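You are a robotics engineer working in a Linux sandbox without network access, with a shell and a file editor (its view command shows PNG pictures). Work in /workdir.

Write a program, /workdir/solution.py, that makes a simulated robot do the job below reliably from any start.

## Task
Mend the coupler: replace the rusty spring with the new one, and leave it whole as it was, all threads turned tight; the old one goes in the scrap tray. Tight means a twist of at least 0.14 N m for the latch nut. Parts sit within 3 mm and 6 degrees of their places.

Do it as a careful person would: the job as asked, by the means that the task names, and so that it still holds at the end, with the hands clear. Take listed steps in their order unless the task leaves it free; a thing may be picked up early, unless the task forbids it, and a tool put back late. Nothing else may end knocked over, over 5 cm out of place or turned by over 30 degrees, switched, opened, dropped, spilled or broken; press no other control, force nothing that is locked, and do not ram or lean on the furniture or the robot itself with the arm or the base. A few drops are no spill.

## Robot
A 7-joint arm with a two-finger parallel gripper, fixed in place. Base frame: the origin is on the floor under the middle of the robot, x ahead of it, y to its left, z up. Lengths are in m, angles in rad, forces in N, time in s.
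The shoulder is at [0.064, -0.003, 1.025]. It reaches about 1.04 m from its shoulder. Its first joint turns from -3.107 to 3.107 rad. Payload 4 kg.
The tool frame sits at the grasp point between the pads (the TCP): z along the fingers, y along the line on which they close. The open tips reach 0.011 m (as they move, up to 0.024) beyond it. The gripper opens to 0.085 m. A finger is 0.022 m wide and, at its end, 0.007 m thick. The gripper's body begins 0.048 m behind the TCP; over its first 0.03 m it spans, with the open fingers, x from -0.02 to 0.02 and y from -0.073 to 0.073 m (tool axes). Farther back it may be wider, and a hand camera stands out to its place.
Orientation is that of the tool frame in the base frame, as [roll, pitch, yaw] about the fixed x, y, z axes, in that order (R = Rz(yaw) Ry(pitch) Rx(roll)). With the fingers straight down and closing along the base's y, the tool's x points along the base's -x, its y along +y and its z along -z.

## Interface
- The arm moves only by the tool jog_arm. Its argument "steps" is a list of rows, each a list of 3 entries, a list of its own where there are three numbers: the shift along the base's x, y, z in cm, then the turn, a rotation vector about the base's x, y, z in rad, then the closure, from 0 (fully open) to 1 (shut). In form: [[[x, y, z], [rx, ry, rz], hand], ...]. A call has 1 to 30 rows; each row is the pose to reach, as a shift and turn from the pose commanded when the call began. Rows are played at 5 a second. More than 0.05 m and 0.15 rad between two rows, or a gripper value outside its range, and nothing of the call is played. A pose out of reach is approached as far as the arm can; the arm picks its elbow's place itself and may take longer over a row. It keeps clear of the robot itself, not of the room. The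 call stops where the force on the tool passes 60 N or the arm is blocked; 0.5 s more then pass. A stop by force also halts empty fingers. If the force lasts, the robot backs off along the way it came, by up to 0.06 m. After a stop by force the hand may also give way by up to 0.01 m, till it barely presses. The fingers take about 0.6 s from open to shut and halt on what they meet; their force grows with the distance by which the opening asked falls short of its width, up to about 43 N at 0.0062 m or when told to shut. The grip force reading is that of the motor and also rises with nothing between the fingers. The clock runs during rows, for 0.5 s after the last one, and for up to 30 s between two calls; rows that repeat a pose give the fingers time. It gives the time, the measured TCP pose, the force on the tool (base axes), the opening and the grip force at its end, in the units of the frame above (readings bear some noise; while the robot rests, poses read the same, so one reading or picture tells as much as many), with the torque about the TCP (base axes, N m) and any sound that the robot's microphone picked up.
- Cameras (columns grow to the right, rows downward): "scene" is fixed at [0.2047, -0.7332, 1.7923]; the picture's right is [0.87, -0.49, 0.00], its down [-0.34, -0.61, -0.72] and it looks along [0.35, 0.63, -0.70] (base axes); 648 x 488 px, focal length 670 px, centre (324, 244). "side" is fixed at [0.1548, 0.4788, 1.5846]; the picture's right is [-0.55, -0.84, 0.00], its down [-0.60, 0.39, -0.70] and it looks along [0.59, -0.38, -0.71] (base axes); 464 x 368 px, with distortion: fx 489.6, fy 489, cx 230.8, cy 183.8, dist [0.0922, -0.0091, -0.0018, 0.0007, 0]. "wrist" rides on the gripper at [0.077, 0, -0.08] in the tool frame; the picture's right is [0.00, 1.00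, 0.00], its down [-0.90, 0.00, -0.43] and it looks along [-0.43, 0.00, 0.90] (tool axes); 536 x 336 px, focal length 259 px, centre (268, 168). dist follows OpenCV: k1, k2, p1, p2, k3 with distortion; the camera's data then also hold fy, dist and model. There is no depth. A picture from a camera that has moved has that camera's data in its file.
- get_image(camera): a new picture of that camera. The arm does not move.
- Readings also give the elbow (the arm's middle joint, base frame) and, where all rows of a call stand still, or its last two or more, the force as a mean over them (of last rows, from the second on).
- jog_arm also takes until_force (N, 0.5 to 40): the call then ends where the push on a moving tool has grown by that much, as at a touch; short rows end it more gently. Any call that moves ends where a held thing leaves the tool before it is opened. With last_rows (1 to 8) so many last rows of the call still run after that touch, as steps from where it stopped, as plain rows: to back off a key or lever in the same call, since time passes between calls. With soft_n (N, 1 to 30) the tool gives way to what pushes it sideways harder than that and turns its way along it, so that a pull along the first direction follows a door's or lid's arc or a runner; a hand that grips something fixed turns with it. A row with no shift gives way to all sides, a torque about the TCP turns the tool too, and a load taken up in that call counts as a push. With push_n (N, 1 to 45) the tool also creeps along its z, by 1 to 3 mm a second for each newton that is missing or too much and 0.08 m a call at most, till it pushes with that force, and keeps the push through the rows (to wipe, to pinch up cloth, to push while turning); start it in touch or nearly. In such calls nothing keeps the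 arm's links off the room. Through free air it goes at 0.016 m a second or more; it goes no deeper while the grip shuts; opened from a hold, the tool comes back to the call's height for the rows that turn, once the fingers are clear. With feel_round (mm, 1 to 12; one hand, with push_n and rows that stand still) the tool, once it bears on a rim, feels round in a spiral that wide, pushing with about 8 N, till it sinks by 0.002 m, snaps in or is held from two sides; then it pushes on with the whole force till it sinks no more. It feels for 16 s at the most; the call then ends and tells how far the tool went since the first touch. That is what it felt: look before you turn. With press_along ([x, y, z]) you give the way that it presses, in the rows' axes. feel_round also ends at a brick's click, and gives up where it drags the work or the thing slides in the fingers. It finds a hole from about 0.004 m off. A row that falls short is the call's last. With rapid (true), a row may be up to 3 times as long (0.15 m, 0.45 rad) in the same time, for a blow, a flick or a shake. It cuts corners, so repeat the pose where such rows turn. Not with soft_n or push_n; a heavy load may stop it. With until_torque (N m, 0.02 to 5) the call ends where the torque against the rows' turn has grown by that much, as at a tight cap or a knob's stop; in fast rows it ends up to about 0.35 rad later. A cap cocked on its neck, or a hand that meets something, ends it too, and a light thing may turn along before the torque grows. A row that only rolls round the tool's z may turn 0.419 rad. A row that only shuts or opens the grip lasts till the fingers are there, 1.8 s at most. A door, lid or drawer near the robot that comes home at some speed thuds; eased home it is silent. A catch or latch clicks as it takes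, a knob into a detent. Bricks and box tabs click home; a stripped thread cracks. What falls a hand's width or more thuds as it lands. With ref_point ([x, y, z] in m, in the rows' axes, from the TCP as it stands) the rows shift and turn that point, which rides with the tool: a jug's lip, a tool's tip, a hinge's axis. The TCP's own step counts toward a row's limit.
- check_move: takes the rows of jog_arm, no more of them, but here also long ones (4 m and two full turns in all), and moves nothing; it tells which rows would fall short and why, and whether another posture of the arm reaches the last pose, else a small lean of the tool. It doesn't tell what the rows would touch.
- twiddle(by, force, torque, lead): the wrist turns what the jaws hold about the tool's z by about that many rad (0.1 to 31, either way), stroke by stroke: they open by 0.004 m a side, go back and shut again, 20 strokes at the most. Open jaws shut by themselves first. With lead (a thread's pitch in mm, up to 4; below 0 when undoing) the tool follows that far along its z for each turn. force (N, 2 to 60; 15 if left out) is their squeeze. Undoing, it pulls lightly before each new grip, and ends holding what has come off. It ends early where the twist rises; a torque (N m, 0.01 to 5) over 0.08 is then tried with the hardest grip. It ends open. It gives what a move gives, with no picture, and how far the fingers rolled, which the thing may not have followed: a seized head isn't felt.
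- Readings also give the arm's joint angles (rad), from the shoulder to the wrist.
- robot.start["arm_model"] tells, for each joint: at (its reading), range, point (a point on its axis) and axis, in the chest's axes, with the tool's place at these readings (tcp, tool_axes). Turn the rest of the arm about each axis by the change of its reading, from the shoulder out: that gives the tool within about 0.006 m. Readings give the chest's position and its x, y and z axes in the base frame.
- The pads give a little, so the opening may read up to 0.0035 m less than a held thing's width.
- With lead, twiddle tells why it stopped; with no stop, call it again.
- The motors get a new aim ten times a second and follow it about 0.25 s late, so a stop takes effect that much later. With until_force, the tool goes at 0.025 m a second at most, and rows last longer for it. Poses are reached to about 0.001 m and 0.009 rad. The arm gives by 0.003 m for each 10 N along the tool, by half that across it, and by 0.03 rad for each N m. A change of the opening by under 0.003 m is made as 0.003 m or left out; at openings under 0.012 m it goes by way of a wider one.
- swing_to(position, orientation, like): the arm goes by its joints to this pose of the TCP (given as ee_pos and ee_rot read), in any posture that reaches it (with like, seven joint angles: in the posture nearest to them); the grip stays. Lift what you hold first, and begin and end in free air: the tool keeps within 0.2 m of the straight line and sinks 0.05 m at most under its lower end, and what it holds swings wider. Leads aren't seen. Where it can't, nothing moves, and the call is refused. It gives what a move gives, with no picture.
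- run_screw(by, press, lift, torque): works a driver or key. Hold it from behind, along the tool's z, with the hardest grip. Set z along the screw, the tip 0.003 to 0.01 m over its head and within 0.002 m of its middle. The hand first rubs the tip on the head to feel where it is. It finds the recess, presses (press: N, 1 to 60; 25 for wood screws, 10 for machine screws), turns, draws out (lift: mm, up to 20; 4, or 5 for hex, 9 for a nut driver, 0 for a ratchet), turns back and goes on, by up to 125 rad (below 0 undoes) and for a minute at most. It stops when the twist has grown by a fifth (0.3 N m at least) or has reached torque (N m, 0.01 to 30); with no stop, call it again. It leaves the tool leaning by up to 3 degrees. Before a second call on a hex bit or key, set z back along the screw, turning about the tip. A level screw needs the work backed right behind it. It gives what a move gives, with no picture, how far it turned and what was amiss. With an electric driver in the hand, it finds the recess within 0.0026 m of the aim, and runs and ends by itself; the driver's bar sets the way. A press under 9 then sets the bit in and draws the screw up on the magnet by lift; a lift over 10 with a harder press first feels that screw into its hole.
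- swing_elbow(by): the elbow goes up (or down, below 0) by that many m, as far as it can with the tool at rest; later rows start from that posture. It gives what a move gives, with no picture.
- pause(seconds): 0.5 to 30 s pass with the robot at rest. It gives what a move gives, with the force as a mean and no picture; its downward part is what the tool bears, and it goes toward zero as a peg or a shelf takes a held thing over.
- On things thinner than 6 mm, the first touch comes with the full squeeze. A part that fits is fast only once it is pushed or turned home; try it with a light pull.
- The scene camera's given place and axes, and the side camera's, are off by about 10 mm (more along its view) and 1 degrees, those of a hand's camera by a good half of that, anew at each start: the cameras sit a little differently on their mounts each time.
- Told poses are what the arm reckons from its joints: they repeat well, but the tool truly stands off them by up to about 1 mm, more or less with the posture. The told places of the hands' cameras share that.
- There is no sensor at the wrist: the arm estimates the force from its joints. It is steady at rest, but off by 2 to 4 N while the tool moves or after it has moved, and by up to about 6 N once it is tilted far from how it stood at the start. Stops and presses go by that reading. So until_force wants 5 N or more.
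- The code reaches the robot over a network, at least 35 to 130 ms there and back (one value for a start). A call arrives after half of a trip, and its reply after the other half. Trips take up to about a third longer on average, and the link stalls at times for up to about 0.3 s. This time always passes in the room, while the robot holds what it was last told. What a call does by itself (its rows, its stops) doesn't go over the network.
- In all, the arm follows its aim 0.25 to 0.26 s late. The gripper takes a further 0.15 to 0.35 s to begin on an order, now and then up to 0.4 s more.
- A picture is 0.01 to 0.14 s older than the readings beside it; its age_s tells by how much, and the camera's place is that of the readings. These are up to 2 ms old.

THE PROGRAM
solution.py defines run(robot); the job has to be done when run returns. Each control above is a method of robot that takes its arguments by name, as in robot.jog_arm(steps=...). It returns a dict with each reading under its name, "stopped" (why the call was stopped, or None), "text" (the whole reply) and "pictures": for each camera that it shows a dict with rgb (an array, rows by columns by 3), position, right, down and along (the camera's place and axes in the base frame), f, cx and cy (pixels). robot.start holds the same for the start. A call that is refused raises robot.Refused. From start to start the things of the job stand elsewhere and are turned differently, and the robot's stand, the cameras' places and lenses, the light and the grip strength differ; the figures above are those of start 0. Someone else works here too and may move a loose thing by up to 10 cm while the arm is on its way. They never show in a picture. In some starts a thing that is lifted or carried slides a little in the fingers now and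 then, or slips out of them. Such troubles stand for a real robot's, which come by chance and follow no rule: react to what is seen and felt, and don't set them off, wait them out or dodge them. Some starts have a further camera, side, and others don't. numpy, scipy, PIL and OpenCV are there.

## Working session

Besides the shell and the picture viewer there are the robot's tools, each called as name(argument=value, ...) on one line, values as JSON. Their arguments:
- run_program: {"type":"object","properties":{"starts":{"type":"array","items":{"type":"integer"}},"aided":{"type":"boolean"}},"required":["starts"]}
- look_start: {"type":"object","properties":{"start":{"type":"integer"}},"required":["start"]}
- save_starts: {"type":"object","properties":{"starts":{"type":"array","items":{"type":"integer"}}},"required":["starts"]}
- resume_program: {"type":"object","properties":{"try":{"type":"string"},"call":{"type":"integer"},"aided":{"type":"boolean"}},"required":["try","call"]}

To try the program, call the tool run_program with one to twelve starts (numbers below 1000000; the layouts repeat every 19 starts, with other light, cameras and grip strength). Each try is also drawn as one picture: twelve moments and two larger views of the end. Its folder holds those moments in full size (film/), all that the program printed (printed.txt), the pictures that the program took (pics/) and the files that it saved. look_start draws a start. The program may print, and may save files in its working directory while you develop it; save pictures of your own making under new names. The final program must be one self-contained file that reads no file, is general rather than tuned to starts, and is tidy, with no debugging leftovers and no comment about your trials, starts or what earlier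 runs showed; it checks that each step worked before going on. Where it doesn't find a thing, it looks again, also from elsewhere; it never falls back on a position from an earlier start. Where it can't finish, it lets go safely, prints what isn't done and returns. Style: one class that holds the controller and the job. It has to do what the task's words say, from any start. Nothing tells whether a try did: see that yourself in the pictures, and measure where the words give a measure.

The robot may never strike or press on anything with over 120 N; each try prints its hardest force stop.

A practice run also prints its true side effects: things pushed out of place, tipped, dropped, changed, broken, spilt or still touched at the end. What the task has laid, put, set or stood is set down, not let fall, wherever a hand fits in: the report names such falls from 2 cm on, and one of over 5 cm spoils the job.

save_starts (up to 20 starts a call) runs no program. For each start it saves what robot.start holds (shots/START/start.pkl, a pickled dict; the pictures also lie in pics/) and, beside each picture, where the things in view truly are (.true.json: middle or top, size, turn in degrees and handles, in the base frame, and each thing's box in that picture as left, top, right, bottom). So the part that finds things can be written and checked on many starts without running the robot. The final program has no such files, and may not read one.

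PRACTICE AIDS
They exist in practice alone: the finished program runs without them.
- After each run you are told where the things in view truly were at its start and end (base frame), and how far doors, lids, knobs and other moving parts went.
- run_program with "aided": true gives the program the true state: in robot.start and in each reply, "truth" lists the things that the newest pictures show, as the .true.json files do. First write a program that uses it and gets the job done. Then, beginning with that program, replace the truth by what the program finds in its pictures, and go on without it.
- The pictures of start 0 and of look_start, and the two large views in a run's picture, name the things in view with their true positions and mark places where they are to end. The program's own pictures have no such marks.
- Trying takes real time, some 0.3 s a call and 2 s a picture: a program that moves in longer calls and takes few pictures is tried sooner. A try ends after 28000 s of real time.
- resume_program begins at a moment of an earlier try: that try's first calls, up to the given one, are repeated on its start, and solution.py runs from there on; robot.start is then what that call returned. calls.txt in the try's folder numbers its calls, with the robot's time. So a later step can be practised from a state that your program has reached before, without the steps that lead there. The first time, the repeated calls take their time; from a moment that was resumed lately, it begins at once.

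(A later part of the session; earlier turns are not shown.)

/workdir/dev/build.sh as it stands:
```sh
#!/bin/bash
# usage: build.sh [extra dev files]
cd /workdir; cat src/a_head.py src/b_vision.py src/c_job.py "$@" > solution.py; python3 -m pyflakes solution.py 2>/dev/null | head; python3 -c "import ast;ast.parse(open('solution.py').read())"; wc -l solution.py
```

```bash
cd /workdir && sed -n 1,470p src/c_job.py
```

```text
class CouplerRepair:
    """The arm's controller and the job.

    InterruptedError means that a step went amiss in a way that a fresh attempt at it can mend, as when
    a part leaves the fingers. LookupError means that a thing cannot be found or got at. Each step
    starts from what is known of the parts: `places` has the poses of those at rest, and `doubtful`
    where to look first for those that have to be looked for. A washer in neither rides on the clamp.
    """

    def __init__(self, robot):
        self.robot = robot
        self.troubles = (InterruptedError, LookupError, robot.Refused)
        self.note(robot.start)
        self.aim = self.tool
        self.opening = FULL_OPENING
        first = robot.start["pictures"].get("wrist") or self.picture("wrist")
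        self.camera_in_tool = np.linalg.inv(self.tool) @ make_view(first, np.ones(3)).pose
        self.gains = None
        self.mount = np.zeros(6)
        self.bench_z = BENCH_Z
        self.stud = None
        self.first_sight = None
        self.coupler_checked = False
        self.chart = None
        self.tray = None
        self.places = {}
        self.doubtful = {}
        self.misses = []
        self.sought_under_clamp = set()
        self.held = None
        self.hold = None
        self.tilt = 0.0

    # ------------------------------------------------------------ the job
    def run(self):
        steps = [("find the coupler", self.find_coupler),
                 ("take the nut off", self.remove_nut),
                 ("take the clamp and washer off", self.remove_clamp),
                 ("put the rusty spring in the scrap tray", self.scrap_old_spring),
                 ("fit the new spring, the clamp and the washer", self.assemble),
                 ("fit and tighten the nut", self.fasten_nut)]
        for done, (_, step) in enumerate(steps):
            try:
                self.persist(step)
            except self.troubles as trouble:
                self.let_go()
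                print(f"Stopped because {trouble}. Not done: " + "; ".join(name for name, _ in steps[done:]) + ".")
                return
        print("The coupler is mended and the rusty spring is in the scrap tray.")

    def persist(self, step, retries=8):
        for _ in range(retries):
            try:
                return step()
            except InterruptedError as trouble:
                print(f"Trying again, since {trouble}.")
                self.coupler_checked = False
                self.let_go()
        return step()

    def find_coupler(self):
        self.grip(FULL_OPENING)
        self.unwind()
        for guess in self.coupler_guesses():
            wide = self.overview(guess, 0.05)
            found = filter(None, (find_stack(wide, at(place, self.seat_z("clamp")), 0.05) for place in coupler_candidates(wide, self.bench_z)[:2]))
            stack = next(found, None)
            if stack:
                break
        else:
            raise LookupError("the coupler was not found")
        near = self.overview(stack.pose[:3, 3], 0.16)
        self.measure_stud(stack.pose)
        for view in (wide, near):
            view.pose = nudge(view.told, self.mount)
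            view.hidden = shade(view, finger_solids(view.tool, view.opening))
        self.chart_bench([wide, near])
        self.tray = find_tray(wide, self.bench_z) or find_tray(near, self.bench_z)
        self.places = {part: self.seated(part) for part in ("old spring", "clamp", "washer", "nut")}
        sightings = sorted(self.sight(wide, "new spring") + self.sight(near, "new spring"), key=lambda item: -item[0])
        if sightings and sightings[0][0] > 0.8:
            self.places["new spring"] = sightings[0][1]
        else:
            self.doubtful["new spring"] = self.stud[:3, 3]

    def coupler_guesses(self):
        """Where the fixed cameras see the coupler, then places all round the arm."""
        for camera in self.robot.start["pictures"]:
            if camera != "wrist":
                picture = self.picture(camera)
                yield from coupler_candidates(make_view(picture, colour_gains(picture)), self.bench_z)[:1]
        for angle in (0.0, 0.7, 1.4, -0.7, -1.4):
            yield SHOULDER + 0.62 * heading(angle)

    def measure_stud(self, stack):
        """Calibrate the hand camera on the latch from two heights, then feel the top of the stud."""
        views, edges = [], []
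        for height in (93 * MM, 28 * MM):
            self.move(within_reach(tool_pose(at(stack[:3, 3], self.bench_z + STUD_TOP + height), yaw_of(stack))), settle=True)
            views.append(self.look())
            found = find_stack(views[-1], at(stack[:3, 3], self.seat_z("clamp")), 0.05)
            if not found:
                raise InterruptedError("the latch was not seen from close by")
            edges.append(found.edges)
            self.mount, stack, misfit = calibrate(views, edges, raised(found.pose, self.seat_z("clamp")), 3 * MM)
        if misfit > 1.0:
            raise InterruptedError("the views of the latch disagree")
        top = stack[:3, 3] - UP * PARTS["clamp"].seat + UP * tip_reach(0)
        self.move(tool_pose(top + UP * 12 * MM, yaw_of(stack)))
        self.grip(0)
        self.move(tool_pose(top + UP * 5 * MM, yaw_of(stack)))
        if not self.feel_down(16 * MM):
            raise InterruptedError("the stud was not felt where it was seen")
        self.bench_z = self.tool[2, 3] - tip_reach(0) - STUD_TOP
        self.move(tool_pose(top + UP * 12 * MM, yaw_of(stack)))
        self.mount, stack, _ = calibrate(views, edges, raised(stack, self.seat_z("clamp")), 0.2 * MM)
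        self.stud = upright(at(stack[:3, 3], self.bench_z + STUD_TOP), yaw_of(stack))

    def remove_nut(self):
        """Undo the nut and put it aside. It is rested on its thread and gripped deeper for the way, unless the thread then catches it."""
        for regrip in (True, False):
            self.trace()
            if not self.on_stud("nut"):
                return
            if "come off" not in self.turn_nut(math.pi / 6, 1.3 * MM, "come off", by=-31, lead=-PITCH_MM):
                raise LookupError("the nut did not come off")
            underside = self.tool[2, 3] - tip_reach(self.opening) - 1.5 * MM
            if regrip:
                underside = self.stud[2, 3] + THREAD_START
                self.feel_down(10 * MM)
                self.grip(PARTS["nut"].opening)
                self.move(raised(self.aim, self.seat_z("nut") + 2 * MM + tip_reach(PARTS["nut"].width)))
            self.take_hold("nut", upright(at(self.tool[:3, 3], underside), azimuth_and_lean(self.tool)[0]))
            if self.lift_off():
                return self.put_aside()
        raise InterruptedError("the nut caught on the stud")

    def remove_clamp(self):
        self.trace()
        if self.on_stud("clamp"):
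            self.take_from_stud("clamp")
            self.put_aside()

    def scrap_old_spring(self):
        part = "old spring"
        with contextlib.suppress(LookupError):
            self.gather()
        try:
            self.take(part)
        except LookupError:
            if not self.in_tray(part):
                raise
            return
        self.set_down(self.scrap_place())
        self.locate(part)
        if not self.in_tray(part):
            raise InterruptedError("the rusty spring is not in the scrap tray")

    def assemble(self, parts=("new spring", "clamp", "washer")):
        """Put on the stud those of these parts that do not yet sit right."""
        for part in parts:
            self.gather()
            if not self.fitted(part):
                self.remove_nut()
                self.fetch(part)
                self.put_on_stud()
                self.trace()
                if not self.fitted(part):
                    raise InterruptedError(f"the {part} does not sit right")

    def fasten_nut(self):
        self.assemble(("new spring", "clamp", "washer", "nut"))
        tight = "torque" in self.turn_nut(0.0, 3.5 * MM, "torque", by=31, lead=PITCH_MM, torque=TIGHT_TORQUE)
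        self.doubt("clamp", "washer", "nut")
        self.trace()
        if not (tight and all(self.fitted(part) for part in ("clamp", "washer", "nut")) and self.places["nut"][2, 3] < self.seat_z("nut") + 4 * MM):
            self.remove_nut()
            raise InterruptedError("the latch did not come tight as it should")
        self.move(within_reach(tool_pose(self.stud[:3, 3] + UP * 0.13, yaw_of(self.stud))))

    def turn_nut(self, twist, lift, until, **turning):
        """Turn the nut, stroke by stroke, till the reason for a stop holds the words `until`; returns the last reason."""
        self.grip(PARTS["nut"].opening)
        self.travel(shifted(grip_pose("nut", self.places["nut"], yaw_of(self.stud) + twist), UP * lift))
        z = self.places["nut"][2, 3]
        over_nut = self.aim[2, 3] - z
        self.doubt("nut")
        for _ in range(7):
            stop = self.note(self.robot.twiddle(force=25, **turning))
            self.aim, self.opening = self.tool, self.reading["gripper_width"]
            if until in stop:
                break
            if self.opening < PARTS["nut"].width + 3 * MM:
                raise InterruptedError("the nut was not between the fingers")
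            # The hand is kept level with the nut, lest the fingertips drag the washer and the clamp round.
            z = np.clip(z - self.reading["fingers rolled"] * PITCH_MM * MM / (2 * math.pi), self.seat_z("nut"), self.stud[2, 3] + THREAD_START)
            self.move(raised(self.aim, z + over_nut))
        return stop

    # ------------------------------------------------------------ where the parts are
    def seat_z(self, part):
        return self.bench_z + STUD_TOP + PARTS[part].seat

    def seated(self, part):
        return shifted(self.stud, UP * PARTS[part].seat)

    def on_stud(self, part):
        return part in self.places and apart(self.places[part][:3, 3], self.stud[:3, 3]) < 5 * MM

    def fitted(self, part):
        return self.on_stud(part) and (part != "clamp" or abs(wrap(yaw_of(self.places[part]) - yaw_of(self.stud))) < math.radians(4.5))

    def on_coupler(self, part, pose):
        x, y, _ = carry(np.linalg.inv(self.stud) @ pose, solid(part)).T
        start, end, half, _ = LEDGES[-1]
        return np.any((start < x) & (x < end) & (abs(y) < half))

    def astray(self, part):
        """Whether a part has fallen on the coupler or the clamp, or is the clamp and does not lie flat."""
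        pose = self.places.get(part)
        if pose is None or self.on_stud(part):
            return False
        return self.on_coupler(part, pose) or lowest(part, pose) > self.bench_z + 10 * MM or (part == "clamp" and pose[2, 2] < 0.999)

    def in_tray(self, part):
        if not self.tray or part not in self.places:
            return False
        return np.all(np.abs(carry(np.linalg.inv(self.tray.pose), middle(part, self.places[part]))[:2]) < self.tray.half)

    def doubt(self, *parts):
        for part in parts:
            if part in self.places:
                self.doubtful[part] = middle(part, self.places.pop(part))

    def trace(self):
        """Look for the parts whose place is in doubt: on the stud if they were near it, and then all round."""
        near = [part for part in PARTS if part in self.doubtful and apart(self.doubtful[part], self.stud[:3, 3]) < 40 * MM]
        if near or not self.coupler_checked:
            view = self.look_at_stud()
        for part in near:
            pose = find_on_stud(view, part, self.seated(part))
            if pose is not None and not (part == "new spring" and self.on_stud("old spring")):
                self.settle(part, pose)
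        for part in PARTS:
            if part in self.doubtful:
                with contextlib.suppress(LookupError):
                    self.locate(part)

    def settle(self, part, pose):
        self.doubtful.pop(part, None)
        self.places[part] = pose

    def gather(self):
        """Bring the parts that are astray out to bare bench top. The clamp is moved where it may hide one or be in its way."""
        for _ in range(8):
            self.trace()
            strays = sorted((part for part in PARTS if part in self.doubtful or self.astray(part)), key=lambda part: part != "clamp")
            if not strays:
                return
            try:
                self.take(strays[0])
            except LookupError:
                if strays[0] in {"clamp", *self.sought_under_clamp} or self.on_stud("nut"):
                    raise
                self.sought_under_clamp.add(strays[0])
                self.take("clamp")
            part = self.held
            self.put_aside()
            self.doubt(part)
        raise LookupError("the fallen parts could not be gathered")

    # ------------------------------------------------------------ handling parts
    def take(self, part):
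        if self.on_stud(part):
            return self.take_from_stud(part)
        for _ in range(8):
            pose = self.locate(part)
            if part not in ("clamp", "washer") and apart(middle(part, pose), carry(self.stud, BOWL)) < 20 * MM:
                if self.scoop(part, pose):
                    return
                continue
            goal = self.plan_grip(part, pose)
            if goal is not None:
                self.grip(min(opening_for(part, pose, goal) + 10 * MM, FULL_OPENING))
                self.travel(self.over(part, pose, goal), direct=True)
                sighted, pose = pose, self.look_closely(part, pose)
                if pose is None:
                    self.misses.append(middle(part, sighted))
                    continue
                goal = self.plan_grip(part, pose)
            if goal is not None:
                return self.pick(part, pose, goal)
            self.drag(part, pose, *self.plan_drag(part, pose))
        raise LookupError(f"the {part} could not be got at")

    def fetch(self, part):
        """Take a part so that it can go on the stud, first turning it over or bringing it nearer where need be."""
        for _ in range(8):
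            self.take(part)
            if right_way_up(part, self.tool @ self.hold) and self.stud_pose() is not None:
                return
            self.put_aside()
        raise LookupError(f"the {part} could not be stood upright")

    def take_from_stud(self, part):
        pose = self.places[part]
        self.grip(PARTS[part].opening)
        self.pick(part, pose, grip_pose(part, pose, yaw_of(pose)))
        if part == "clamp" and self.on_stud("washer"):
            del self.places["washer"]
        if not self.lift_off():
            raise InterruptedError(f"the {part} caught on the stud")

    def lift_off(self):
        """Draw the held part up off the stud, or leave it there if it catches; tells whether it came off."""
        part, start = self.held, self.aim
        if self.move(shifted(start, UP * (self.stud[2, 3] - lowest(part, start @ self.hold))), step=4 * MM, until_force=9):
            self.feel_down(self.tool[2, 3] - start[2, 3] + 2 * MM, 12)
            self.release()
            self.doubt(part)
            return False
        self.move(raised(self.aim, self.travel_z()), step=8 * MM)
        return True

    def over(self, part, pose, goal):
        """The pose from which the hand sets out for a grip: its fingertips are above the part, and above the stud if that is near."""
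        crowded = self.on_stud(part) or (part == "clamp" and self.on_coupler(part, pose))
        return within_reach(drawn_back(goal, max(highest(part, pose), self.stud[2, 3] * crowded) + 38 * MM))

    def pick(self, part, pose, goal):
        """Come down round a part with the fingers open, and shut them."""
        self.opening = opening_for(part, pose, goal)
        self.travel(self.over(part, pose, goal), direct=not self.on_stud(part))
        if self.move(goal, step=5 * MM, until_force=6):
            self.move(goal, step=3 * MM, until_force=8)
        early = self.tool[2, 3] - goal[2, 3]
        if early > max(4 * MM, (highest(part, pose) - lowest(part, pose)) / 3):
            self.miss(part, pose, f"the fingers met something on the way to the {part}")
        if part == "washer":
            return self.pinch_washer(pose)
        if early > 1.5 * MM:
            self.move(drawn_back(goal, self.tool[2, 3] + 0.5 * MM), settle=True)
        self.take_hold(part, pose)

    def scoop(self, part, pose):
        """Take a part out of the bowl; tells whether it did. One that lies too near the wall for the fingers is drawn to the middle."""
        bowl, top = carry(self.stud, BOWL), at(middle(part, pose), highest(part, pose))
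        place = at(top if top[2] > bowl[2] + 8 * MM else bowl, bowl[2] + 40 * MM)
        tools = [tool_pose(place, yaw_of(self.stud) + k * math.pi / 12) for k in sorted(range(-5, 7), key=abs)]
        tool = min(tools, key=lambda one: opening_for(part, pose, one))
        if opening_for(part, pose, tool) > 35 * MM or apart(top, place) > 8 * MM:
            shift = at(bowl - top, 0)
            tool = min(tools, key=lambda one: abs(one[:3, 0] @ shift))
            self.drag(part, pose, 0.0, frame(top + 0.3 * shift + UP * tip_reach(0), tool[:3, :3]), shift)
            return False
        self.grip(25 * MM)
        self.travel(tool)
        for opening in (25 * MM, 21.5 * MM):
            self.grip(opening)
            self.feel_down(40 * MM, 6, 3 * MM)
            self.move(shifted(self.aim, UP * MM))
        self.take_hold(part, pose)
        return True

    def take_hold(self, part, pose):
        """Shut the fingers on a part that rests at this pose."""
        opening = self.opening
        self.grip(0)
        if not LEAST_WIDTH < self.reading["gripper_width"] < opening_for(part, pose, self.tool) - 6 * MM:
            self.grip(opening)
            self.miss(part, pose, f"the fingers missed the {part}")
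        self.keep(part, np.linalg.inv(self.tool) @ pose)

    def pinch_washer(self, pose):
        """Take the washer lightly, with the fingertips just clear of what it lies on. A hard grip would squeeze its thin rim out."""
        size = PARTS["washer"]
        self.feel_down(8 * MM, 6)
        self.move(shifted(self.aim, UP * 0.6 * MM), settle=True)
        opening = size.width - 0.9 * MM
        for _ in range(8):
            self.grip(size.opening)
            self.grip(opening)
            force = self.reading["finger_force"]
            if 1.2 < force < 10:
                break
            opening += 0.3 * MM if force > 1.2 else -0.3 * MM
        else:
            self.grip(size.opening)
            self.miss("washer", pose, "the fingers missed the washer")
        hold = np.linalg.inv(self.tool) @ pose
        self.move(shifted(self.aim, UP * 30 * MM), step=8 * MM)
        seen = fit_flat(self.look(), "washer", self.tool @ hold)
        if seen is None:
            self.grip(size.opening)
            self.doubt("washer")
            raise InterruptedError("the washer did not come up with the fingers")
        self.keep("washer", np.linalg.inv(self.tool) @ seen)

    def keep(self, part, hold):
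        """Note that a part is held, at this pose in the tool frame but midway between the fingers."""
        self.places.pop(part, None)
        self.doubtful.pop(part, None)
        self.held, self.hold = part, shifted(hold, [0, -middle(part, hold)[1], 0])
        self.tilt = tilt_of(self.tool)

    def miss(self, part, pose, reason):
        self.misses.append(middle(part, pose))
        self.doubt(part)
        raise InterruptedError(reason)

    def drag(self, part, pose, opening, tool, shift):
        """Press the fingers on a part that they have no room to take, and draw it toward the open."""
        self.rise()
        self.grip(opening)
        self.travel(shifted(tool, UP * 8 * MM))
        if self.feel_down(14 * MM):
            self.move(shifted(self.aim, shift), step=6 * MM, push_n=8)
        self.aim = self.tool
        self.places[part] = shifted(pose, shift)
        self.coupler_checked = False
        self.rise()
        self.grip(PARTS[part].opening + 10 * MM)

    def plan_drag(self, part, pose):
        """The opening, the tool pose and the shift for a drag: along the channel, or else out from before the stud, or off the base plate."""
        centre, top = middle(part, pose), at(middle(part, pose), highest(part, pose))
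        x, y, z = carry(np.linalg.inv(self.stud), centre)
        ahead = min(x + 0.06, 0.09)
        ends = [(ahead, y * (x < 0.01)), (ahead, y), (x, math.copysign(0.02, y))] if z > -80 * MM else [(x, math.copysign(0.095, y))]
        spread = {"nut": 3, "washer": 9, "clamp": 9}.get(part, 1)
        offsets = sorted(itertools.product((0, 6, -6, 9 + spread, -9 - spread), (0, 2 + spread, -2 - spread)), key=np.linalg.norm)
        presses = [(opening, tilted(tool_pose(top, azimuth), tilt) @ frame([side * MM, across * MM + (opening + 7 * MM) / 2 * (opening > 0), -tip_reach(opening)]))
                   for side, across in offsets for opening in np.array([0, 22, 30, 40, 60]) * MM
                   for tilt in (0.0, 0.2, -0.2) for azimuth in yaw_of(self.stud) + np.arange(8) * math.pi / 4]
        for shift in (carry(self.stud, [*end, z]) - centre for end in ends):
            gaps = [self.gap(tool, opening, shifts=np.linspace(0, shift, 7)).min() if reachable(tool) and self.gap(tool, opening) > 0 else -1.0
                    for opening, tool in presses]
            if max(gaps) > 0 and np.linalg.norm(shift) > 8 * MM:
                return *presses[np.argmax(np.minimum(gaps, 3 * MM))], shift
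        raise LookupError(f"the hand has no room to take the {part}")

    def grip_azimuths(self, part, pose):
        """Where the camera may point so that the fingers close on the part's flanks."""
        if part == "clamp":
            return [] if self.astray(part) else [yaw_of(pose)]
        if not standing(pose):
            azimuth = math.atan2(pose[1, 2], pose[0, 2])
            return [azimuth, azimuth + math.pi]
        return [bearing(pose[:3, 3]), *(yaw_of(self.stud) + np.arange(24) * math.pi / 12)]

    def plan_grip(self, part, pose):
        """A grip with room for the hand: one that turns a fallen part, or else one on its flanks, or else any that gets it out."""
        def room(tool):
            opening = opening_for(part, pose, tool)
            gap = self.gap(tool, opening) if reachable(tool, UP * 5 * MM) else -math.inf
            return min(gap, self.gap(tool, opening - 10 * MM), 8 * MM) if gap > 0 else gap

        def worth(tool):
            twist = abs(wrap(azimuth_and_lean(tool)[0] - yaw_of(self.stud)))
            side, _, depth = carry(np.linalg.inv(tool) @ pose, solid(part)).mean(0)
            askew = 20 * MM * math.sqrt(abs(1 - np.abs(tool[:3, 1] @ pose[:3, :3]).max())) + 0.3 * depth if part == "clamp" else 0.0
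            return room(tool) - 0.4 * abs(side) - askew - MM * (twist / 2 + 2 * (abs(tilt_of(tool)) > 0.01) + 4 * abs(tilt_of(tool)))

        flanks = self.grip_azimuths(part, pose)
        tilts = (0.0, 0.1, -0.1, 0.2, -0.2, 0.3, -0.3, 0.45, -0.45, 0.6, 0.8)
        turning = [tool for tool in turning_grips(part, pose, flanks) if part != "clamp" and self.gap(tool, PARTS[part].opening, part) > 0]
        straight = (grip_pose(part, pose, azimuth, tilt) for azimuth in flanks for tilt in tilts)
        cramped = box_grips(pose) if part == "clamp" else (
```

```bash
cd /workdir && sed -n 471,930p src/c_job.py
```

```text
            grip_pose(part, pose, azimuth, tilt, side * MM) for azimuth in yaw_of(self.stud) + np.arange(16) * math.pi / 8
            for tilt in tilts for side in (0, 4, -4, 7, -7))
        for grips, needed in ((turning, 5 * MM), (straight, 3 * MM), (cramped, 0.0)):
            best = max(grips, key=worth, default=None)
            if best is not None and room(best) > needed:
                return best
        return None

    def put_aside(self):
        """Put the held part on bare bench top: turned toward upright if the grip allows, and if it can be, with room for any further turn."""
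        part, hold = self.held, self.hold
        turned = righting_tilt(part, hold, self.tilt)
        for tilt, look_ahead in ((turned, True), (turned, False), (self.tilt, False)):
            options = []
            for azimuth in yaw_of(self.stud) + np.array(sorted(range(-7, 9), key=abs)) * math.pi / 8:
                tool = placing_pose(part, hold, np.zeros(3), azimuth, tilt)
                options.append((tool, next_grips(part, tool @ hold, azimuth) if look_ahead else []))
            goal = self.parking_pose(part, options)
            if goal is not None:
                return self.set_down(goal)
        raise LookupError(f"there is no room to put the {part} down")

    def set_down(self, goal):
        """Lower the held part till it bears, with the tool near this pose, and let go."""
        part = self.held
        self.travel(within_reach(shifted(goal, UP * 40 * MM)))
        near = within_reach(shifted(goal, UP * (SLIDE + 4 * MM)))
        if self.move(near, step=5 * MM, until_force=6) and self.move(near, step=3 * MM, until_force=8):
            self.chart.room = np.minimum(self.chart.room, apart(self.chart.points, goal[:3, 3]))
            raise InterruptedError(f"something is in the place for the {part}")
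        if not self.feel_down(2 * SLIDE + 10 * MM, step=3 * MM):
            raise InterruptedError(f"nothing bore the {part}")
        self.release()

    def release(self):
        part, self.held = self.held, None
        self.places[part] = self.tool @ self.hold
        self.grip(min(self.reading["gripper_width"] + 12 * MM, FULL_OPENING))
        self.rise()

    def stud_pose(self):
        """The tool pose that stands the held part on top of the stud, or None where the grip does not allow that."""
        tool = tilted(tool_pose(np.zeros(3), yaw_of(self.stud)), self.tilt)
        tool = shifted(tool, self.stud[:3, 3] - (tool @ self.hold)[:3, 3])
        if abs(self.tilt) < 0.04:
            return tool if self.held != "clamp" or np.trace((self.stud.T @ tool @ self.hold)[:3, :3]) > 2.99 else None
        seated = shifted(tool, UP * PARTS[self.held].seat)
        fits = self.held == "new spring" and abs(self.tilt) < 0.32 and reachable(seated) and self.gap(seated, PARTS[self.held].opening) > 2 * MM
        return tool if fits else None

    def put_on_stud(self):
        """Thread the held part over the stud, feeling round where it lands on the top, and lower it to its seat."""
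        part = self.held
        goal = self.stud_pose()
        self.travel(raised(goal, self.travel_z()), settle=True)
        doubt = SLIDE
        if part == "nut":
            goal = shifted(goal, UP * self.measure_slide())
            doubt = 0.0
        rings = [radius * MM * heading(yaw_of(self.stud) + angle) for radius in (2.2, 4.2) for angle in np.array([1, 4, 0, 3, 2, 5]) * math.pi / 3]
        for offset in [np.zeros(3)] + rings:
            self.move(shifted(goal, offset + UP * (3 * MM + doubt)))
            if not self.feel_down(9 * MM + 2 * doubt, 8):
                break
            goal, doubt = raised(goal, self.tool[2, 3] + MM), 0.0
            self.move(shifted(self.aim, UP * 4 * MM))
        else:
            raise InterruptedError(f"the {part} did not go over the stud")
        rest = THREAD_START if part == "nut" else PARTS[part].seat
        for force in (6, 10):
            self.feel_down(self.tool[2, 3] - goal[2, 3] - rest + doubt + 8 * MM, force, 4 * MM)
            if self.tool[2, 3] < goal[2, 3] + rest + 2 * MM:
                break
        if self.tool[2, 3] > goal[2, 3] + rest + SLIDE + 3 * MM:
            raise InterruptedError(f"the {part} stuck on the stud")
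        self.release()
        self.places[part] = shifted(self.stud, UP * rest)
        if part != "new spring":
            self.doubt(part)
        if part == "clamp" and "washer" not in self.places:
            self.doubtful.setdefault("washer", self.stud[:3, 3])

    def measure_slide(self):
        """How far the held part has slid toward the fingertips."""
        view = self.look()
        view.hidden[:] = 0
        fits = [fit_outline(view, [(self.held, 0)], view.tool @ shifted(self.hold, UP * slide), [0.5 * MM, 0.5 * MM, 4 * MM, 0.01, 0.03, 0.01])
                for slide in np.linspace(-SLIDE, SLIDE, 5)]
        pose, share, _ = max(fits, key=lambda fit: fit[1])
        return (np.linalg.inv(view.tool) @ pose)[2, 3] - self.hold[2, 3] if share > 0.5 else 0.0

    def let_go(self):
        """Put down whatever is held, in the open or else right where it is, and take the hand up."""
        for _ in range(3):
            with contextlib.suppress(*self.troubles):
                if self.held:
                    self.put_aside()
        with contextlib.suppress(*self.troubles):
            if self.held:
                part = self.held
                self.feel_down(self.tool[2, 3] - self.bench_z, step=4 * MM)
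                self.release()
                self.doubt(part)
            self.grip(min(self.reading["gripper_width"] + 12 * MM, FULL_OPENING))
            self.rise()

    # ------------------------------------------------------------ looking
    def picture(self, camera):
        return self.robot.get_image(camera=camera)["pictures"][camera]

    def look(self):
        picture = self.picture("wrist")
        if self.stud is None:
            self.gains = colour_gains(picture)
        view = make_view(picture, self.gains)
        view.tool, view.opening = self.tool, self.reading["gripper_width"]
        view.told = self.tool @ self.camera_in_tool
        view.pose = nudge(view.told, self.mount)
        view.hidden = shade(view, finger_solids(view.tool, view.opening))
        return view

    def overview(self, place, back):
        """Look straight down from high up, with the TCP so much nearer to the shoulder than the place."""
        position = at(place - back * heading(bearing(place)), self.bench_z + 0.35)
        self.rise(position[2])
        self.move(within_reach(tool_pose(position, bearing(place), outward_lean(place, 0.44))), settle=True)
        return self.look()

    def sight(self, view, part):
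        """Where a view may show the loose part, as pairs of a score and a pose, best first."""
        steel, body = self.cover(view, COUPLER), self.cover(view, COUPLER[1:])
        others = {other: pose for other, pose in self.places.items() if other not in (part, "clamp")}
        if "clamp" in self.places and part != "washer":
            others.setdefault("washer", shifted(self.places["clamp"], UP * PARTS["clamp"].height))
        covered = self.cover(view, COUPLER[-1:]) | shade(view, [carry(pose, solid(other)) for other, pose in others.items()])
        scale = pixels_per_metre(view, on_level(view, view.lens[:2, 2], self.bench_z + 0.02))
        layers, likely = cues(view, part, steel, scale)
        taken = [middle(other, pose) for other, pose in others.items()] + [self.stud[:3, 3]]
        taken += [place for place in self.misses if np.sum(apart(self.misses, place) < 12 * MM) > 2]
        places = (self.support(view, pixel, body[pixel[1], pixel[0]]) for pixel in peaks(likely * (covered == 0), 6 * MM * scale, 0.05))
        places = itertools.islice((place for place in places if place is not None and apart(taken, place).min() > 12 * MM), 14)
        found = [match(view, layers, part, resting_poses(part, place), 10 * MM) for place in places]
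        return sorted(((score, pose) for pose, score in found if apart(taken, middle(part, pose)).min() > 12 * MM), key=lambda item: -item[0])

    def support(self, view, pixel, on_body):
        """The point on the surface under a part that shows at this pixel, or None where none can rest or be told from glints."""
        clamp = self.places.get("clamp")
        if clamp is not None:
            place = on_level(view, pixel, highest("clamp", clamp))
            if np.all(np.abs(carry(np.linalg.inv(clamp), place) - CLAMP_MIDDLE)[:2] < CLAMP_HALF[:2]):
                return place
        for start, end, half, level in [BESIDE_CLAMP] * bool(self.on_stud("clamp")) + list(LEDGES[:2] if on_body else LEDGES):
            place = on_level(view, pixel, self.stud[2, 3] + level + 9 * MM) - 9 * MM * UP
            x, y, _ = carry(np.linalg.inv(self.stud), place)
            if start < x < end and abs(y) < half:
                return place if view.pose[2, 3] < self.bench_z + 0.3 or level < -0.1 else None
        place = on_level(view, pixel, self.bench_z + 10 * MM) - 10 * MM * UP
        if on_body or apart(place, self.stud[:3, 3]) > 0.45 or self.charted(self.chart.depth, place[None])[0] > 10 * MM:
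            return None
        trays = plan_view(view, np.maximum(tint(view, "blue"), tint(view, "red")), place, 0.04, 4 * MM)[0]
        return place + UP * TRAY_FLOOR * (trays.mean() > 0.3)

    def look_at(self, place):
        """Look at a place from as low as the hand can pass, with the camera nearly over it."""
        tools = (within_reach(tool_pose(at(place - 20 * MM * heading(azimuth), self.travel_z() + lift), azimuth))
                 for lift in np.arange(6) * 0.04 for azimuth in yaw_of(self.stud) + np.array([0, 1, -1, 2]) * math.pi / 2)
        for tool in tools:
            if self.gap(tool, self.opening) > 8 * MM:
                break
        self.travel(tool, direct=True)
        return self.look()

    def look_at_stud(self):
        """Look down on the stud, always from the same place over it, and follow the coupler if that has been pushed."""
        for _ in range(3):
            self.travel(within_reach(tool_pose(self.stud[:3, 3] + UP * 40 * MM, yaw_of(self.stud))), settle=True)
            self.grip(60 * MM)
            view = self.look()
            self.first_sight = self.first_sight or (view, self.stud)
            stud = track_coupler(*self.first_sight, view, self.stud)
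            if stud is None or apart(*(carry(one, [[0, 0, 0], [0.04, 0, 0]]) for one in (stud, self.stud))).max() < 1.2 * MM:
                break
            change = stud @ np.linalg.inv(self.stud)
            self.places.update({part: change @ pose for part, pose in self.places.items() if self.on_coupler(part, pose)})
            self.stud = stud
        self.coupler_checked = True
        return view

    def survey(self, expected):
        """Views of a place, then along the coupler, along its sides and from high up."""
        yield self.look_at(expected)
        self.grip(FULL_OPENING)
        for x, y in ((0.06, 0), (-0.05, 0), (-0.16, 0), (-0.03, 0.09), (0.13, 0.09), (0.19, 0), (0.13, -0.09), (-0.03, -0.09)):
            yield self.look_at(carry(self.stud, [x, y, 0]))
        for x in (0.0, -0.2, 0.2):
            yield self.overview(carry(self.stud, [x, 0, 0]), 0.1)

    def locate(self, part):
        """Find a part that is not on the stud."""
        self.doubt(part)
        pose = self.seek_clamp() if part == "clamp" else self.seek(part)
        if pose is None:
            raise LookupError(f"the {part} was not found")
        self.settle(part, pose)
        return pose

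    def seek(self, part):
        """A small part's pose, or None. Each sighting is checked from right above: clear ones at once, faint ones after the last view."""
        expected, sure, sightings = self.doubtful[part], PARTS[part].score, []
        for view in itertools.chain(self.survey(expected), [None]):
            sightings = sorted(sightings + (self.sight(view, part) if view else []), key=lambda item: -item[0])
            while sightings and sightings[0][0] > sure + (0.08 if view else -0.12):
                best, place = sightings[0], middle(part, sightings[0][1])
                sightings = [item for item in sightings if apart(middle(part, item[1]), place) > 15 * MM]
                for score, pose in [best] if apart(place, expected) < 12 * MM else self.sight(self.look_at(place), part):
                    if score > sure and apart(middle(part, pose), place) < 25 * MM:
                        return pose
        return None

    def seek_clamp(self):
        """The clamp's pose, or None. Unless it lies flat on the bench where it is expected, it is looked at from three sides."""
        expected = self.doubtful["clamp"]
        for view in self.survey(expected):
            pose, score = match_clamp(view, at(expected, self.bench_z), 0.07)
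            if score > PARTS["clamp"].score and expected[2] < self.bench_z + 20 * MM and not self.on_coupler("clamp", pose):
                pose = self.flat_clamp(view, nose_first([view], pose))
                if pose is not None:
                    return pose
            places = [place for place, _ in brass_patches(view, self.bench_z + 0.04) if apart(place, self.stud[:3, 3]) < 0.3]
            for place in sorted(places, key=lambda place: apart(place, expected)):
                if self.charted(self.chart.depth, place[None])[0] > 10 * MM:
                    continue
                self.grip(FULL_OPENING)
                views = [self.look_at(carry(upright(place, yaw_of(self.stud)), offset)) for offset in ([0.03, 0.045, 0], [0.03, -0.045, 0], [-0.015, 0, 0])]
                pose = fit_box(views, place)
                if pose is not None:
                    floor = self.support(views[-1], project(views[-1], carry(pose, CLAMP_MIDDLE)), False)
                    low = floor is not None and pose[2, 2] > 0.93 and abs(carry(pose, at(CLAMP_MIDDLE, 0))[2] - floor[2]) < 8 * MM
                    flat = self.flat_clamp(views[-1], upright(at(pose[:3, 3], floor[2]), yaw_of(pose))) if low else None
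                    return pose if flat is None else flat
        return None

    def flat_clamp(self, view, guess):
        """The clamp's pose if it lies flat near a guess. Out on the bench, a washer that should ride on it has to be over its hole."""
        pose = fit_flat(view, "clamp", guess)
        if pose is not None and "washer" not in {**self.places, **self.doubtful} and not self.on_coupler("clamp", pose):
            washer = fit_flat(view, "washer", shifted(pose, UP * PARTS["clamp"].height))
            if washer is None or apart(washer[:3, 3], pose[:3, 3]) > 3.5 * MM:
                self.settle("clamp", pose)
                self.doubtful["washer"] = pose[:3, 3]
                raise InterruptedError("the washer has left its place on the clamp")
        return pose

    def look_closely(self, part, pose):
        """The part's exact pose as seen from just above it, or None where it is no longer there."""
        if part == "clamp":
            return pose if self.astray(part) else fit_flat(self.look(), part, pose)
        view = self.look()
        layers, _ = cues(view, part, self.cover(view, COUPLER), pixels_per_metre(view, pose[:3, 3]))
        place = at(middle(part, pose), lowest(part, pose))
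        alike = [other for other in resting_poses(part, place) if other[:3, 2] @ pose[:3, 2] > 0.9]
        seen, score = match(view, layers, part, alike, 8 * MM)
        if score < PARTS[part].score - 0.1 or apart(seen[:3, 3], pose[:3, 3]) > 10 * MM:
            return None
        exact = fit_flat(view, part, seen) if seen[2, 2] > 0.9 else None
        self.places[part] = seen if exact is None else exact
        return self.places[part]

    def cover(self, view, boxes):
        return shade(view, [carry(self.stud, box_corners(*box.T)) for box in boxes])

    # ------------------------------------------------------------ room
    def chart_bench(self, views):
        """Chart the bare bench top, and how far each place lies within something tall."""
        centre, half, pixel = at(self.stud[:3, 3], self.bench_z), 0.6, 4 * MM
        seen = 0
        for view in views:
            plan, points = plan_view(view, np.dstack([tint(view, name) for name in ("bench", "blue", "red")] + [view.hidden == 0]), centre, half, pixel)
            seen = np.maximum(seen, plan)
        local = carry(np.linalg.inv(self.stud), points)
        coupler = (np.abs(local[..., 0] - 0.02) < 0.16) & (np.abs(local[..., 1]) < 0.075)
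        low = opened(seen[..., :3].max(2) > 0.5, 5) | coupler
        nearest_seen = distance_transform_edt(~opened(seen[..., 3] > 0.99, 5), return_indices=True)[1]
        tall = opened(~low, 13)[tuple(nearest_seen)]
        depth = distance_transform_edt(tall) - distance_transform_edt(~tall)
        self.chart = SimpleNamespace(points=points, pixel=pixel, room=distance_transform_edt(seen[..., 0] > 0.5) * pixel, depth=depth * pixel)

    def charted(self, layer, points):
        cells = np.moveaxis(points - self.chart.points[0, 0], -1, 0)[1::-1] / self.chart.pixel
        return map_coordinates(layer, cells, order=1, mode="nearest")

    def gap(self, tool, opening, wanted=None, shifts=(0.0, 0.0, 0.0)):
        """The hand's least distance from the coupler and from tall things, which are taken to slope like the leaflet.

        Where the `wanted` part is named, low things and the other parts count too. With rows of
        `shifts` there is one distance for each shift of the tool.
        """
        shifts = np.asarray(shifts)[..., None, :]
        wrist = wrist_of(tool) + shifts
        forearm = wrist + np.array([[0.15], [0.3], [0.45]]) * (SHOULDER + 0.25 * UP - wrist) - 0.07 * UP
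        points = np.concatenate([carry(tool, hand_points(opening)) + shifts, forearm], -2)
        local = carry(np.linalg.inv(self.stud), points)
        stacked = [carry(np.linalg.inv(self.stud) @ pose, solid(part)) for part, pose in self.places.items() if self.on_stud(part)]
        boxes = [*COUPLER, *((corners.min(0), corners.max(0)) for corners in stacked)]
        gaps = [outside(local, low, high) for low, high in boxes if local[..., 2].min() < high[2] + 20 * MM * (high[2] > -50 * MM)]
        rise = points[..., 2] - self.bench_z
        gaps.append(np.maximum(0.46 * rise - 0.89 * self.charted(self.chart.depth, points), rise - 0.27))
        if self.tray:
            rim = (np.abs(carry(np.linalg.inv(self.tray.pose), points)[..., :2]) - self.tray.half).max(-1)
            gaps.append(np.maximum(np.abs(rim) - 3 * MM, rise - TRAY_RIM))
        if wanted:
            beside = np.maximum(self.charted(self.chart.room, points) - 4 * MM, rise - 28 * MM)
            gaps.append(np.where(apart(points, tool[:3, 3] + shifts) < 45 * MM, 1.0, beside))
            gaps += [np.linalg.norm(points - middle(part, pose), axis=-1) - PARTS[part].width for part, pose in self.places.items()
                     if part != wanted and not self.on_stud(part)]
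        return np.min([gap.min(-1) for gap in gaps], 0)

    def parking_pose(self, part, options):
        """A roomy tool pose on bare bench top near the stud, or None.

        Each option is a tool pose for a part at the origin, and the grips of which one has to have room there later.
        """
        points, room = self.chart.points.reshape(-1, 3), self.chart.room.ravel()
        for place in [*self.doubtful.values(), *(pose[:3, 3] for pose in self.places.values())]:
            room = np.minimum(room, apart(points, place) - 0.04)
        spare, away = room - PARTS[part].opening / 2 - 12 * MM, apart(points, carry(self.stud, [0.04, 0, 0]))
        free = (spare > 0) & (away < 0.4)
        points, merit = points[free], 0.4 * np.minimum(spare[free], 15 * MM) - 0.04 * away[free]
        merit -= 6 * MM * ~reachable(tool_pose(UP * 0.16, 0.0), points) + 0.1 * np.maximum(self.charted(self.chart.depth, points) + 0.065, 0)

        def gaps(tool, tried):
            return np.where(reachable(tool, tried + UP * 5 * MM), self.gap(tool, PARTS[part].opening + 10 * MM, part, tried), -1.0)

        best = (-math.inf, None)
        for tool, regrips in options:
            chosen = np.flatnonzero(reachable(tool, points + UP * 5 * MM) & (self.charted(self.chart.depth, points + at(wrist_of(tool), 0)) < 0.1))
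            chosen = chosen[::len(chosen) // 250 + 1]
            if len(chosen):
                gap = np.minimum(gaps(tool, points[chosen]), np.max([gaps(regrip, points[chosen]) for regrip in regrips], 0) if regrips else math.inf)
                worth = np.minimum(gap, 15 * MM) + merit[chosen] - MM * abs(wrap(azimuth_and_lean(tool)[0] - yaw_of(self.stud)))
                worth[gap < MM] = -math.inf
                best = max(best, (worth.max(), shifted(tool, points[chosen[np.argmax(worth)]])), key=lambda item: item[0])
            if best[0] > 10 * MM:
                break
        return best[1]

    def scrap_place(self):
        """A tool pose that puts the held spring in the scrap tray, which is looked at afresh."""
        last_seen = [self.tray.pose[:3, 3]] if self.tray else []
        views = itertools.chain((self.look_at(place) for place in last_seen),
                                (self.overview(place, 0.1) for place in last_seen + [carry(self.stud, [x, 0, 0]) for x in (0.25, 0.0, -0.25)]))
        self.tray = next(filter(None, (find_tray(view, self.bench_z) for view in views)), None)
        if not self.tray:
            raise LookupError("the scrap tray was not found")
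        options = []
        for x, y, _ in box_corners((-1, 0, 1), (-1, 0, 1), (0,)):
            place = carry(self.tray.pose, [*(self.tray.half - 48 * MM) * (x, y), 0])
            options.append(within_reach(placing_pose(self.held, self.hold, place, yaw_of(self.stud), self.tilt)))
        return max(options, key=lambda tool: min(self.gap(tool, 35 * MM, self.held), 15 * MM) - 0.05 * np.linalg.norm(tool[:2, 2]) - 0.02 * apart(tool[:3, 3], self.tray.pose[:3, 3]))

    # ------------------------------------------------------------ the arm
    def note(self, reading):
        self.reading = reading
        self.tool = frame(reading["ee_pos"], Rotation.from_euler("xyz", reading["ee_rot"]).as_matrix())
        return reading["stopped"] or ""

    def jog(self, poses, **options):
        """Play these tool poses; returns why the call stopped, if it did."""
        closure = 1 - self.opening / FULL_OPENING
        rows = [[(100 * (pose[:3, 3] - self.aim[:3, 3])).tolist(), turn_between(self.aim, pose).tolist(), closure] for pose in poses]
        stop = self.note(self.robot.jog_arm(steps=rows, **options))
        self.aim = poses[-1]
        if stop or (not options and np.linalg.norm(self.tool[:3, 3] - self.aim[:3, 3]) > 4 * MM):
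            self.aim = self.tool
        elif not options:
            self.aim = frame(0.7 * self.aim[:3, 3] + 0.3 * self.tool[:3, 3], turn(0.3 * turn_between(self.aim, self.tool)) @ self.aim[:3, :3])
        if self.held and ("left the tool" in stop or self.reading["gripper_width"] < LEAST_WIDTH):
            part, self.held = self.held, None
            self.doubtful[part] = middle(part, self.tool @ self.hold)
            raise InterruptedError(f"the {part} slipped out of the fingers")
        return stop

    def path(self, goals, step):
        """Poses on straight lines through these goals, turning the way that the last joint allows."""
        poses, start = [], self.aim
        roll = self.reading["joint angles"][6]
        for goal in goals:
            (azimuth, lean), (azimuth_to, lean_to) = azimuth_and_lean(start), azimuth_and_lean(goal)
            shift, spin = goal[:3, 3] - start[:3, 3], wrap(azimuth_to - azimuth)
            roll -= wrap(bearing(wrist_of(goal)) - bearing(wrist_of(start)))
            if abs(roll + spin) > 2.9 and abs(spin) > 0.3:
                spin = wrap(roll + spin) - roll
            roll += spin
            count = max(1, math.ceil(max(np.linalg.norm(shift) / step, (abs(spin) + np.linalg.norm(lean_to - lean)) / 0.14)))
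            poses += [tool_pose(start[:3, 3] + shift * k, azimuth + spin * k, lean + (lean_to - lean) * k) for k in np.arange(1, count + 1) / count]
            poses += [goal] * (goal is not goals[-1])
            start = goal
        return poses

    def move(self, *goals, step=0.04, settle=False, **options):
        """Go through these poses; returns why it stopped, if it did."""
        poses = self.path(goals, step) + [goals[-1]] * settle
        for first in range(0, len(poses), 22):
            stop = self.jog(poses[first:first + 22], **options)
            if stop and options:
                return stop
            if stop or (np.linalg.norm(self.tool[:3, 3] - poses[first:first + 22][-1][:3, 3]) > 15 * MM and "push_n" not in options):
                raise InterruptedError(f"the arm was held up ({stop or 'out of reach'})")
        return ""

    def travel_z(self):
        """The TCP's height at which the fingers and what they hold pass over the stud."""
        hang = np.linalg.norm(carry(self.hold, solid(self.held)) * (0.3, 0, 1), axis=1).max() + SLIDE + 4 * MM if self.held else 0.0
        return self.bench_z + STUD_TOP + max(hang, 40 * MM)

    def unwind(self):
        """Bring the arm, high above the bench, into the posture that has its elbow up and its joints in mid-range."""
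        self.rise(self.bench_z + 0.42)
        position = self.aim[:3, 3]
        orientation = Rotation.from_matrix(tool_pose(position, bearing(position))[:3, :3]).as_euler("xyz")
        with contextlib.suppress(self.robot.Refused):
            self.note(self.robot.swing_to(position=position.tolist(), orientation=orientation.tolist(),
                                          like=[bearing(position), 0.3, 0.0, 1.4, 0.0, 1.5, 0.0]))
            self.aim = self.tool

    def rise(self, z=0.0):
        z = max(z, self.travel_z())
        if self.aim[2, 3] < z - 2 * MM:
            self.move(within_reach(raised(self.aim, z)))

    def travel(self, goal, direct=False, settle=False):
        """Go up as far as the hand needs, across and down to a pose; with `direct`, a small change of pose is made at once."""
        goals = []
        if apart(goal[:3, 3], self.aim[:3, 3]) > (30 * MM if direct else 3 * MM) or np.linalg.norm(turn_between(self.aim, goal)) > 0.2:
            for z in self.travel_z() + np.arange(8) * 0.03:
                ends = [within_reach(raised(end, max(z, end[2, 3]))) for end in (self.aim, goal)]
                across = self.path(ends, 0.03)[len(self.path(ends[:1], 0.03)):]
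                if min(self.gap(pose, self.opening) for pose in across) > 6 * MM:
                    break
            goals = [high for high, end in zip(ends, (self.aim, goal)) if high[2, 3] > end[2, 3] + 3 * MM]
        self.move(*goals, goal, settle=settle or direct)

    def feel_down(self, depth, force=5, step=2 * MM):
        """Lower the tool gently; tells whether it met something."""
        goal = shifted(self.aim, -UP * depth)
        if self.move(goal, step=step, until_force=force):
            return True
        borne = self.tool[2, 3] > goal[2, 3] + 2 * MM
        if borne:
            self.jog([raised(goal, self.tool[2, 3])])
        return borne

    def grip(self, opening):
        if opening != self.opening:
            self.opening = opening
            self.jog([self.aim])


def run(robot):
    CouplerRepair(robot).run()
```

```bash
cd /workdir && dev/build.sh && tail -5 solution.py
```

```text
1767 solution.py
            self.jog([self.aim])


def run(robot):
    CouplerRepair(robot).run()
```

run_program(starts=[120,122,123,124])

```text
start 120: the program ran to its end; ended at 584 s after 135 calls; force stops 0; side effects: none; picture: runs/031_start120/film.png
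truly, at the start (base frame, m): ball coupler middle [0.63, -0.086, 0.798], turned 73.0 degrees; new spring middle [0.597, -0.325, 0.761], turned 86.0 degrees; ball clamp middle [0.622, -0.114, 0.83], turned 73.0 degrees; latch washer middle [0.624, -0.105, 0.837], turned 73.0 degrees; latch nut middle [0.624, -0.105, 0.846], turned 73.0 degrees; rusty spring middle [0.624, -0.105, 0.807], turned 73.0 degrees; scrap top [0.675, 0.173, 0.744], turned 92.0 degrees; brown test lead middle [0.496, 0.315, 0.742]; green test lead middle [0.496, 0.37, 0.742]; brown bullet plug middle [0.623, 0.299, 0.746], turned -90.0 degrees; brown bullet plug middle [0.623, 0.331, 0.746], turned -90.0 degrees; green bullet plug middle [0.623, 0.354, 0.746], turned -90.0 degrees; green bullet plug middle [0.623, 0.386, 0.746], turned -90.0 degrees; scrap tray middle [0.675, 0.173, 0.754], turned 92.0 degrees; coupler leaflet middle [0.401, -0.075, 0.873], turned 89.0 degrees
truly, at the end (base frame, m): ball coupler middle [0.63, -0.086, 0.798], turned 73.0 degrees; new spring middle [0.624, -0.104, 0.807], turned 85.0 degrees; ball clamp middle [0.622, -0.114, 0.83], turned 73.0 degrees; latch washer middle [0.625, -0.105, 0.837], turned 73.0 degrees; latch nut middle [0.624, -0.105, 0.846], turned 31.0 degrees; rusty spring middle [0.675, 0.171, 0.761], turned 74.0 degrees; scrap top [0.675, 0.173, 0.744], turned 92.0 degrees; coupler leaflet middle [0.401, -0.075, 0.873], turned 89.0 degrees; latch parts tray middle [0.641, -0.348, 0.746], turned 86.0 degrees; scrap tray middle [0.675, 0.173, 0.754], turned 92.0 degrees; leg eye middle [0.93, 0.03, 0.752], turned 85.0 degrees; blue bullet plug middle [0.623, -0.484, 0.746], turned -90.0 degrees
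The coupler is mended and the rusty spring is in the scrap tray.

start 122: the program ran to its end; ended at 570 s after 123 calls; force stops 0; side effects: none; picture: runs/031_start122/film.png
truly, at the start (base frame, m): ball coupler middle [0.708, -0.048, 0.798], turned 95.0 degrees; new spring middle [0.645, -0.276, 0.761], turned 90.0 degrees; ball clamp middle [0.711, -0.077, 0.83], turned 95.0 degrees; latch washer middle [0.71, -0.068, 0.837], turned 95.0 degrees; latch nut middle [0.71, -0.068, 0.846], turned 95.0 degrees; rusty spring middle [0.71, -0.068, 0.807], turned 95.0 degrees; scrap top [0.664, 0.227, 0.744], turned 77.0 degrees; coupler leaflet middle [0.455, -0.035, 0.873], turned 90.0 degrees
truly, at the end (base frame, m): ball coupler middle [0.708, -0.048, 0.798], turned 95.0 degrees; new spring middle [0.711, -0.067, 0.807], turned 90.0 degrees; ball clamp middle [0.711, -0.077, 0.83], turned 95.0 degrees; latch washer middle [0.71, -0.068, 0.837], turned 95.0 degrees; latch nut middle [0.71, -0.068, 0.846], turned 52.0 degrees; rusty spring middle [0.666, 0.226, 0.761], turned 96.0 degrees; scrap top [0.664, 0.227, 0.744], turned 77.0 degrees; coupler leaflet middle [0.455, -0.035, 0.873], turned 90.0 degrees; latch parts tray middle [0.69, -0.297, 0.746], turned 90.0 degrees; scrap tray middle [0.664, 0.227, 0.754], turned 77.0 degrees; leg eye middle [0.98, 0.08, 0.752], turned 85.0 degrees; blue bullet plug middle [0.673, -0.434, 0.746], turned -90.0 degrees
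The coupler is mended and the rusty spring is in the scrap tray.

start 123: the program ran to its end; ended at 661 s after 150 calls; force stops 0; side effects: none; picture: runs/031_start123/film.png
truly, at the start (base frame, m): ball coupler middle [0.47, 0.496, 0.798], turned 112.0 degrees; new spring middle [0.61, 0.284, 0.761], turned 138.0 degrees; ball clamp middle [0.481, 0.469, 0.83], turned 112.0 degrees; latch washer middle [0.477, 0.478, 0.837], turned 112.0 degrees; latch nut middle [0.477, 0.478, 0.846], turned 112.0 degrees; rusty spring middle [0.477, 0.478, 0.807], turned 112.0 degrees; scrap top [0.319, 0.696, 0.744], turned 134.0 degrees; coupler leaflet middle [0.319, 0.306, 0.873], turned 132.0 degrees
truly, at the end (base frame, m): ball coupler middle [0.47, 0.496, 0.798], turned 112.0 degrees; new spring middle [0.477, 0.479, 0.807], turned 147.0 degrees; ball clamp middle [0.481, 0.47, 0.83], turned 112.0 degrees; latch washer middle [0.477, 0.478, 0.837], turned 112.0 degrees; latch nut middle [0.477, 0.478, 0.846], turned -173.0 degrees; rusty spring middle [0.296, 0.671, 0.761], turned 112.0 degrees; scrap top [0.319, 0.696, 0.744], turned 134.0 degrees; coupler leaflet middle [0.319, 0.306, 0.873], turned 132.0 degrees; latch parts tray middle [0.655, 0.305, 0.746], turned 138.0 degrees; scrap tray middle [0.319, 0.696, 0.754], turned 134.0 degrees; leg eye middle [0.601, 0.785, 0.752], turned 130.0 degrees
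The coupler is mended and the rusty spring is in the scrap tray.

start 124: the program ran to its end; ended at 618 s after 135 calls; force stops 0; side effects: none; picture: runs/031_start124/film.png
truly, at the start (base frame, m): ball coupler middle [0.389, -0.513, 0.798], turned 47.0 degrees; new spring middle [0.207, -0.644, 0.761], turned 43.0 degrees; ball clamp middle [0.369, -0.535, 0.83], turned 47.0 degrees; latch washer middle [0.376, -0.528, 0.837], turned 47.0 degrees; latch nut middle [0.376, -0.528, 0.846], turned 47.0 degrees; rusty spring middle [0.376, -0.528, 0.807], turned 47.0 degrees; scrap top [0.565, -0.324, 0.744], turned 47.0 degrees; scrap tray middle [0.565, -0.324, 0.754], turned 47.0 degrees; coupler leaflet middle [0.211, -0.359, 0.873], turned 44.0 degrees; brown test lead middle [0.574, -0.128, 0.742]; brown bullet plug middle [0.652, -0.229, 0.746], turned -135.0 degrees; brown bullet plug middle [0.675, -0.206, 0.746], turned -135.0 degrees; green bullet plug middle [0.691, -0.19, 0.746], turned -135.0 degrees; green test lead middle [0.612, -0.089, 0.742]; green bullet plug middle [0.713, -0.167, 0.746], turned -135.0 degrees
truly, at the end (base frame, m): ball coupler middle [0.389, -0.513, 0.798], turned 47.0 degrees; new spring middle [0.375, -0.528, 0.807], turned 45.0 degrees; ball clamp middle [0.37, -0.534, 0.83], turned 47.0 degrees; latch washer middle [0.376, -0.528, 0.837], turned 47.0 degrees; latch nut middle [0.376, -0.528, 0.846], turned -177.0 degrees; rusty spring middle [0.564, -0.325, 0.761], turned 47.0 degrees; scrap top [0.565, -0.324, 0.744], turned 47.0 degrees; coupler leaflet middle [0.211, -0.359, 0.873], turned 44.0 degrees; latch parts tray middle [0.223, -0.69, 0.746], turned 43.0 degrees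; scrap tray middle [0.565, -0.324, 0.754], turned 47.0 degrees; leg eye middle [0.679, -0.636, 0.752], turned 40.0 degrees; blue bullet plug middle [0.098, -0.783, 0.746], turned -135.0 degrees
The coupler is mended and the rusty spring is in the scrap tray.
```

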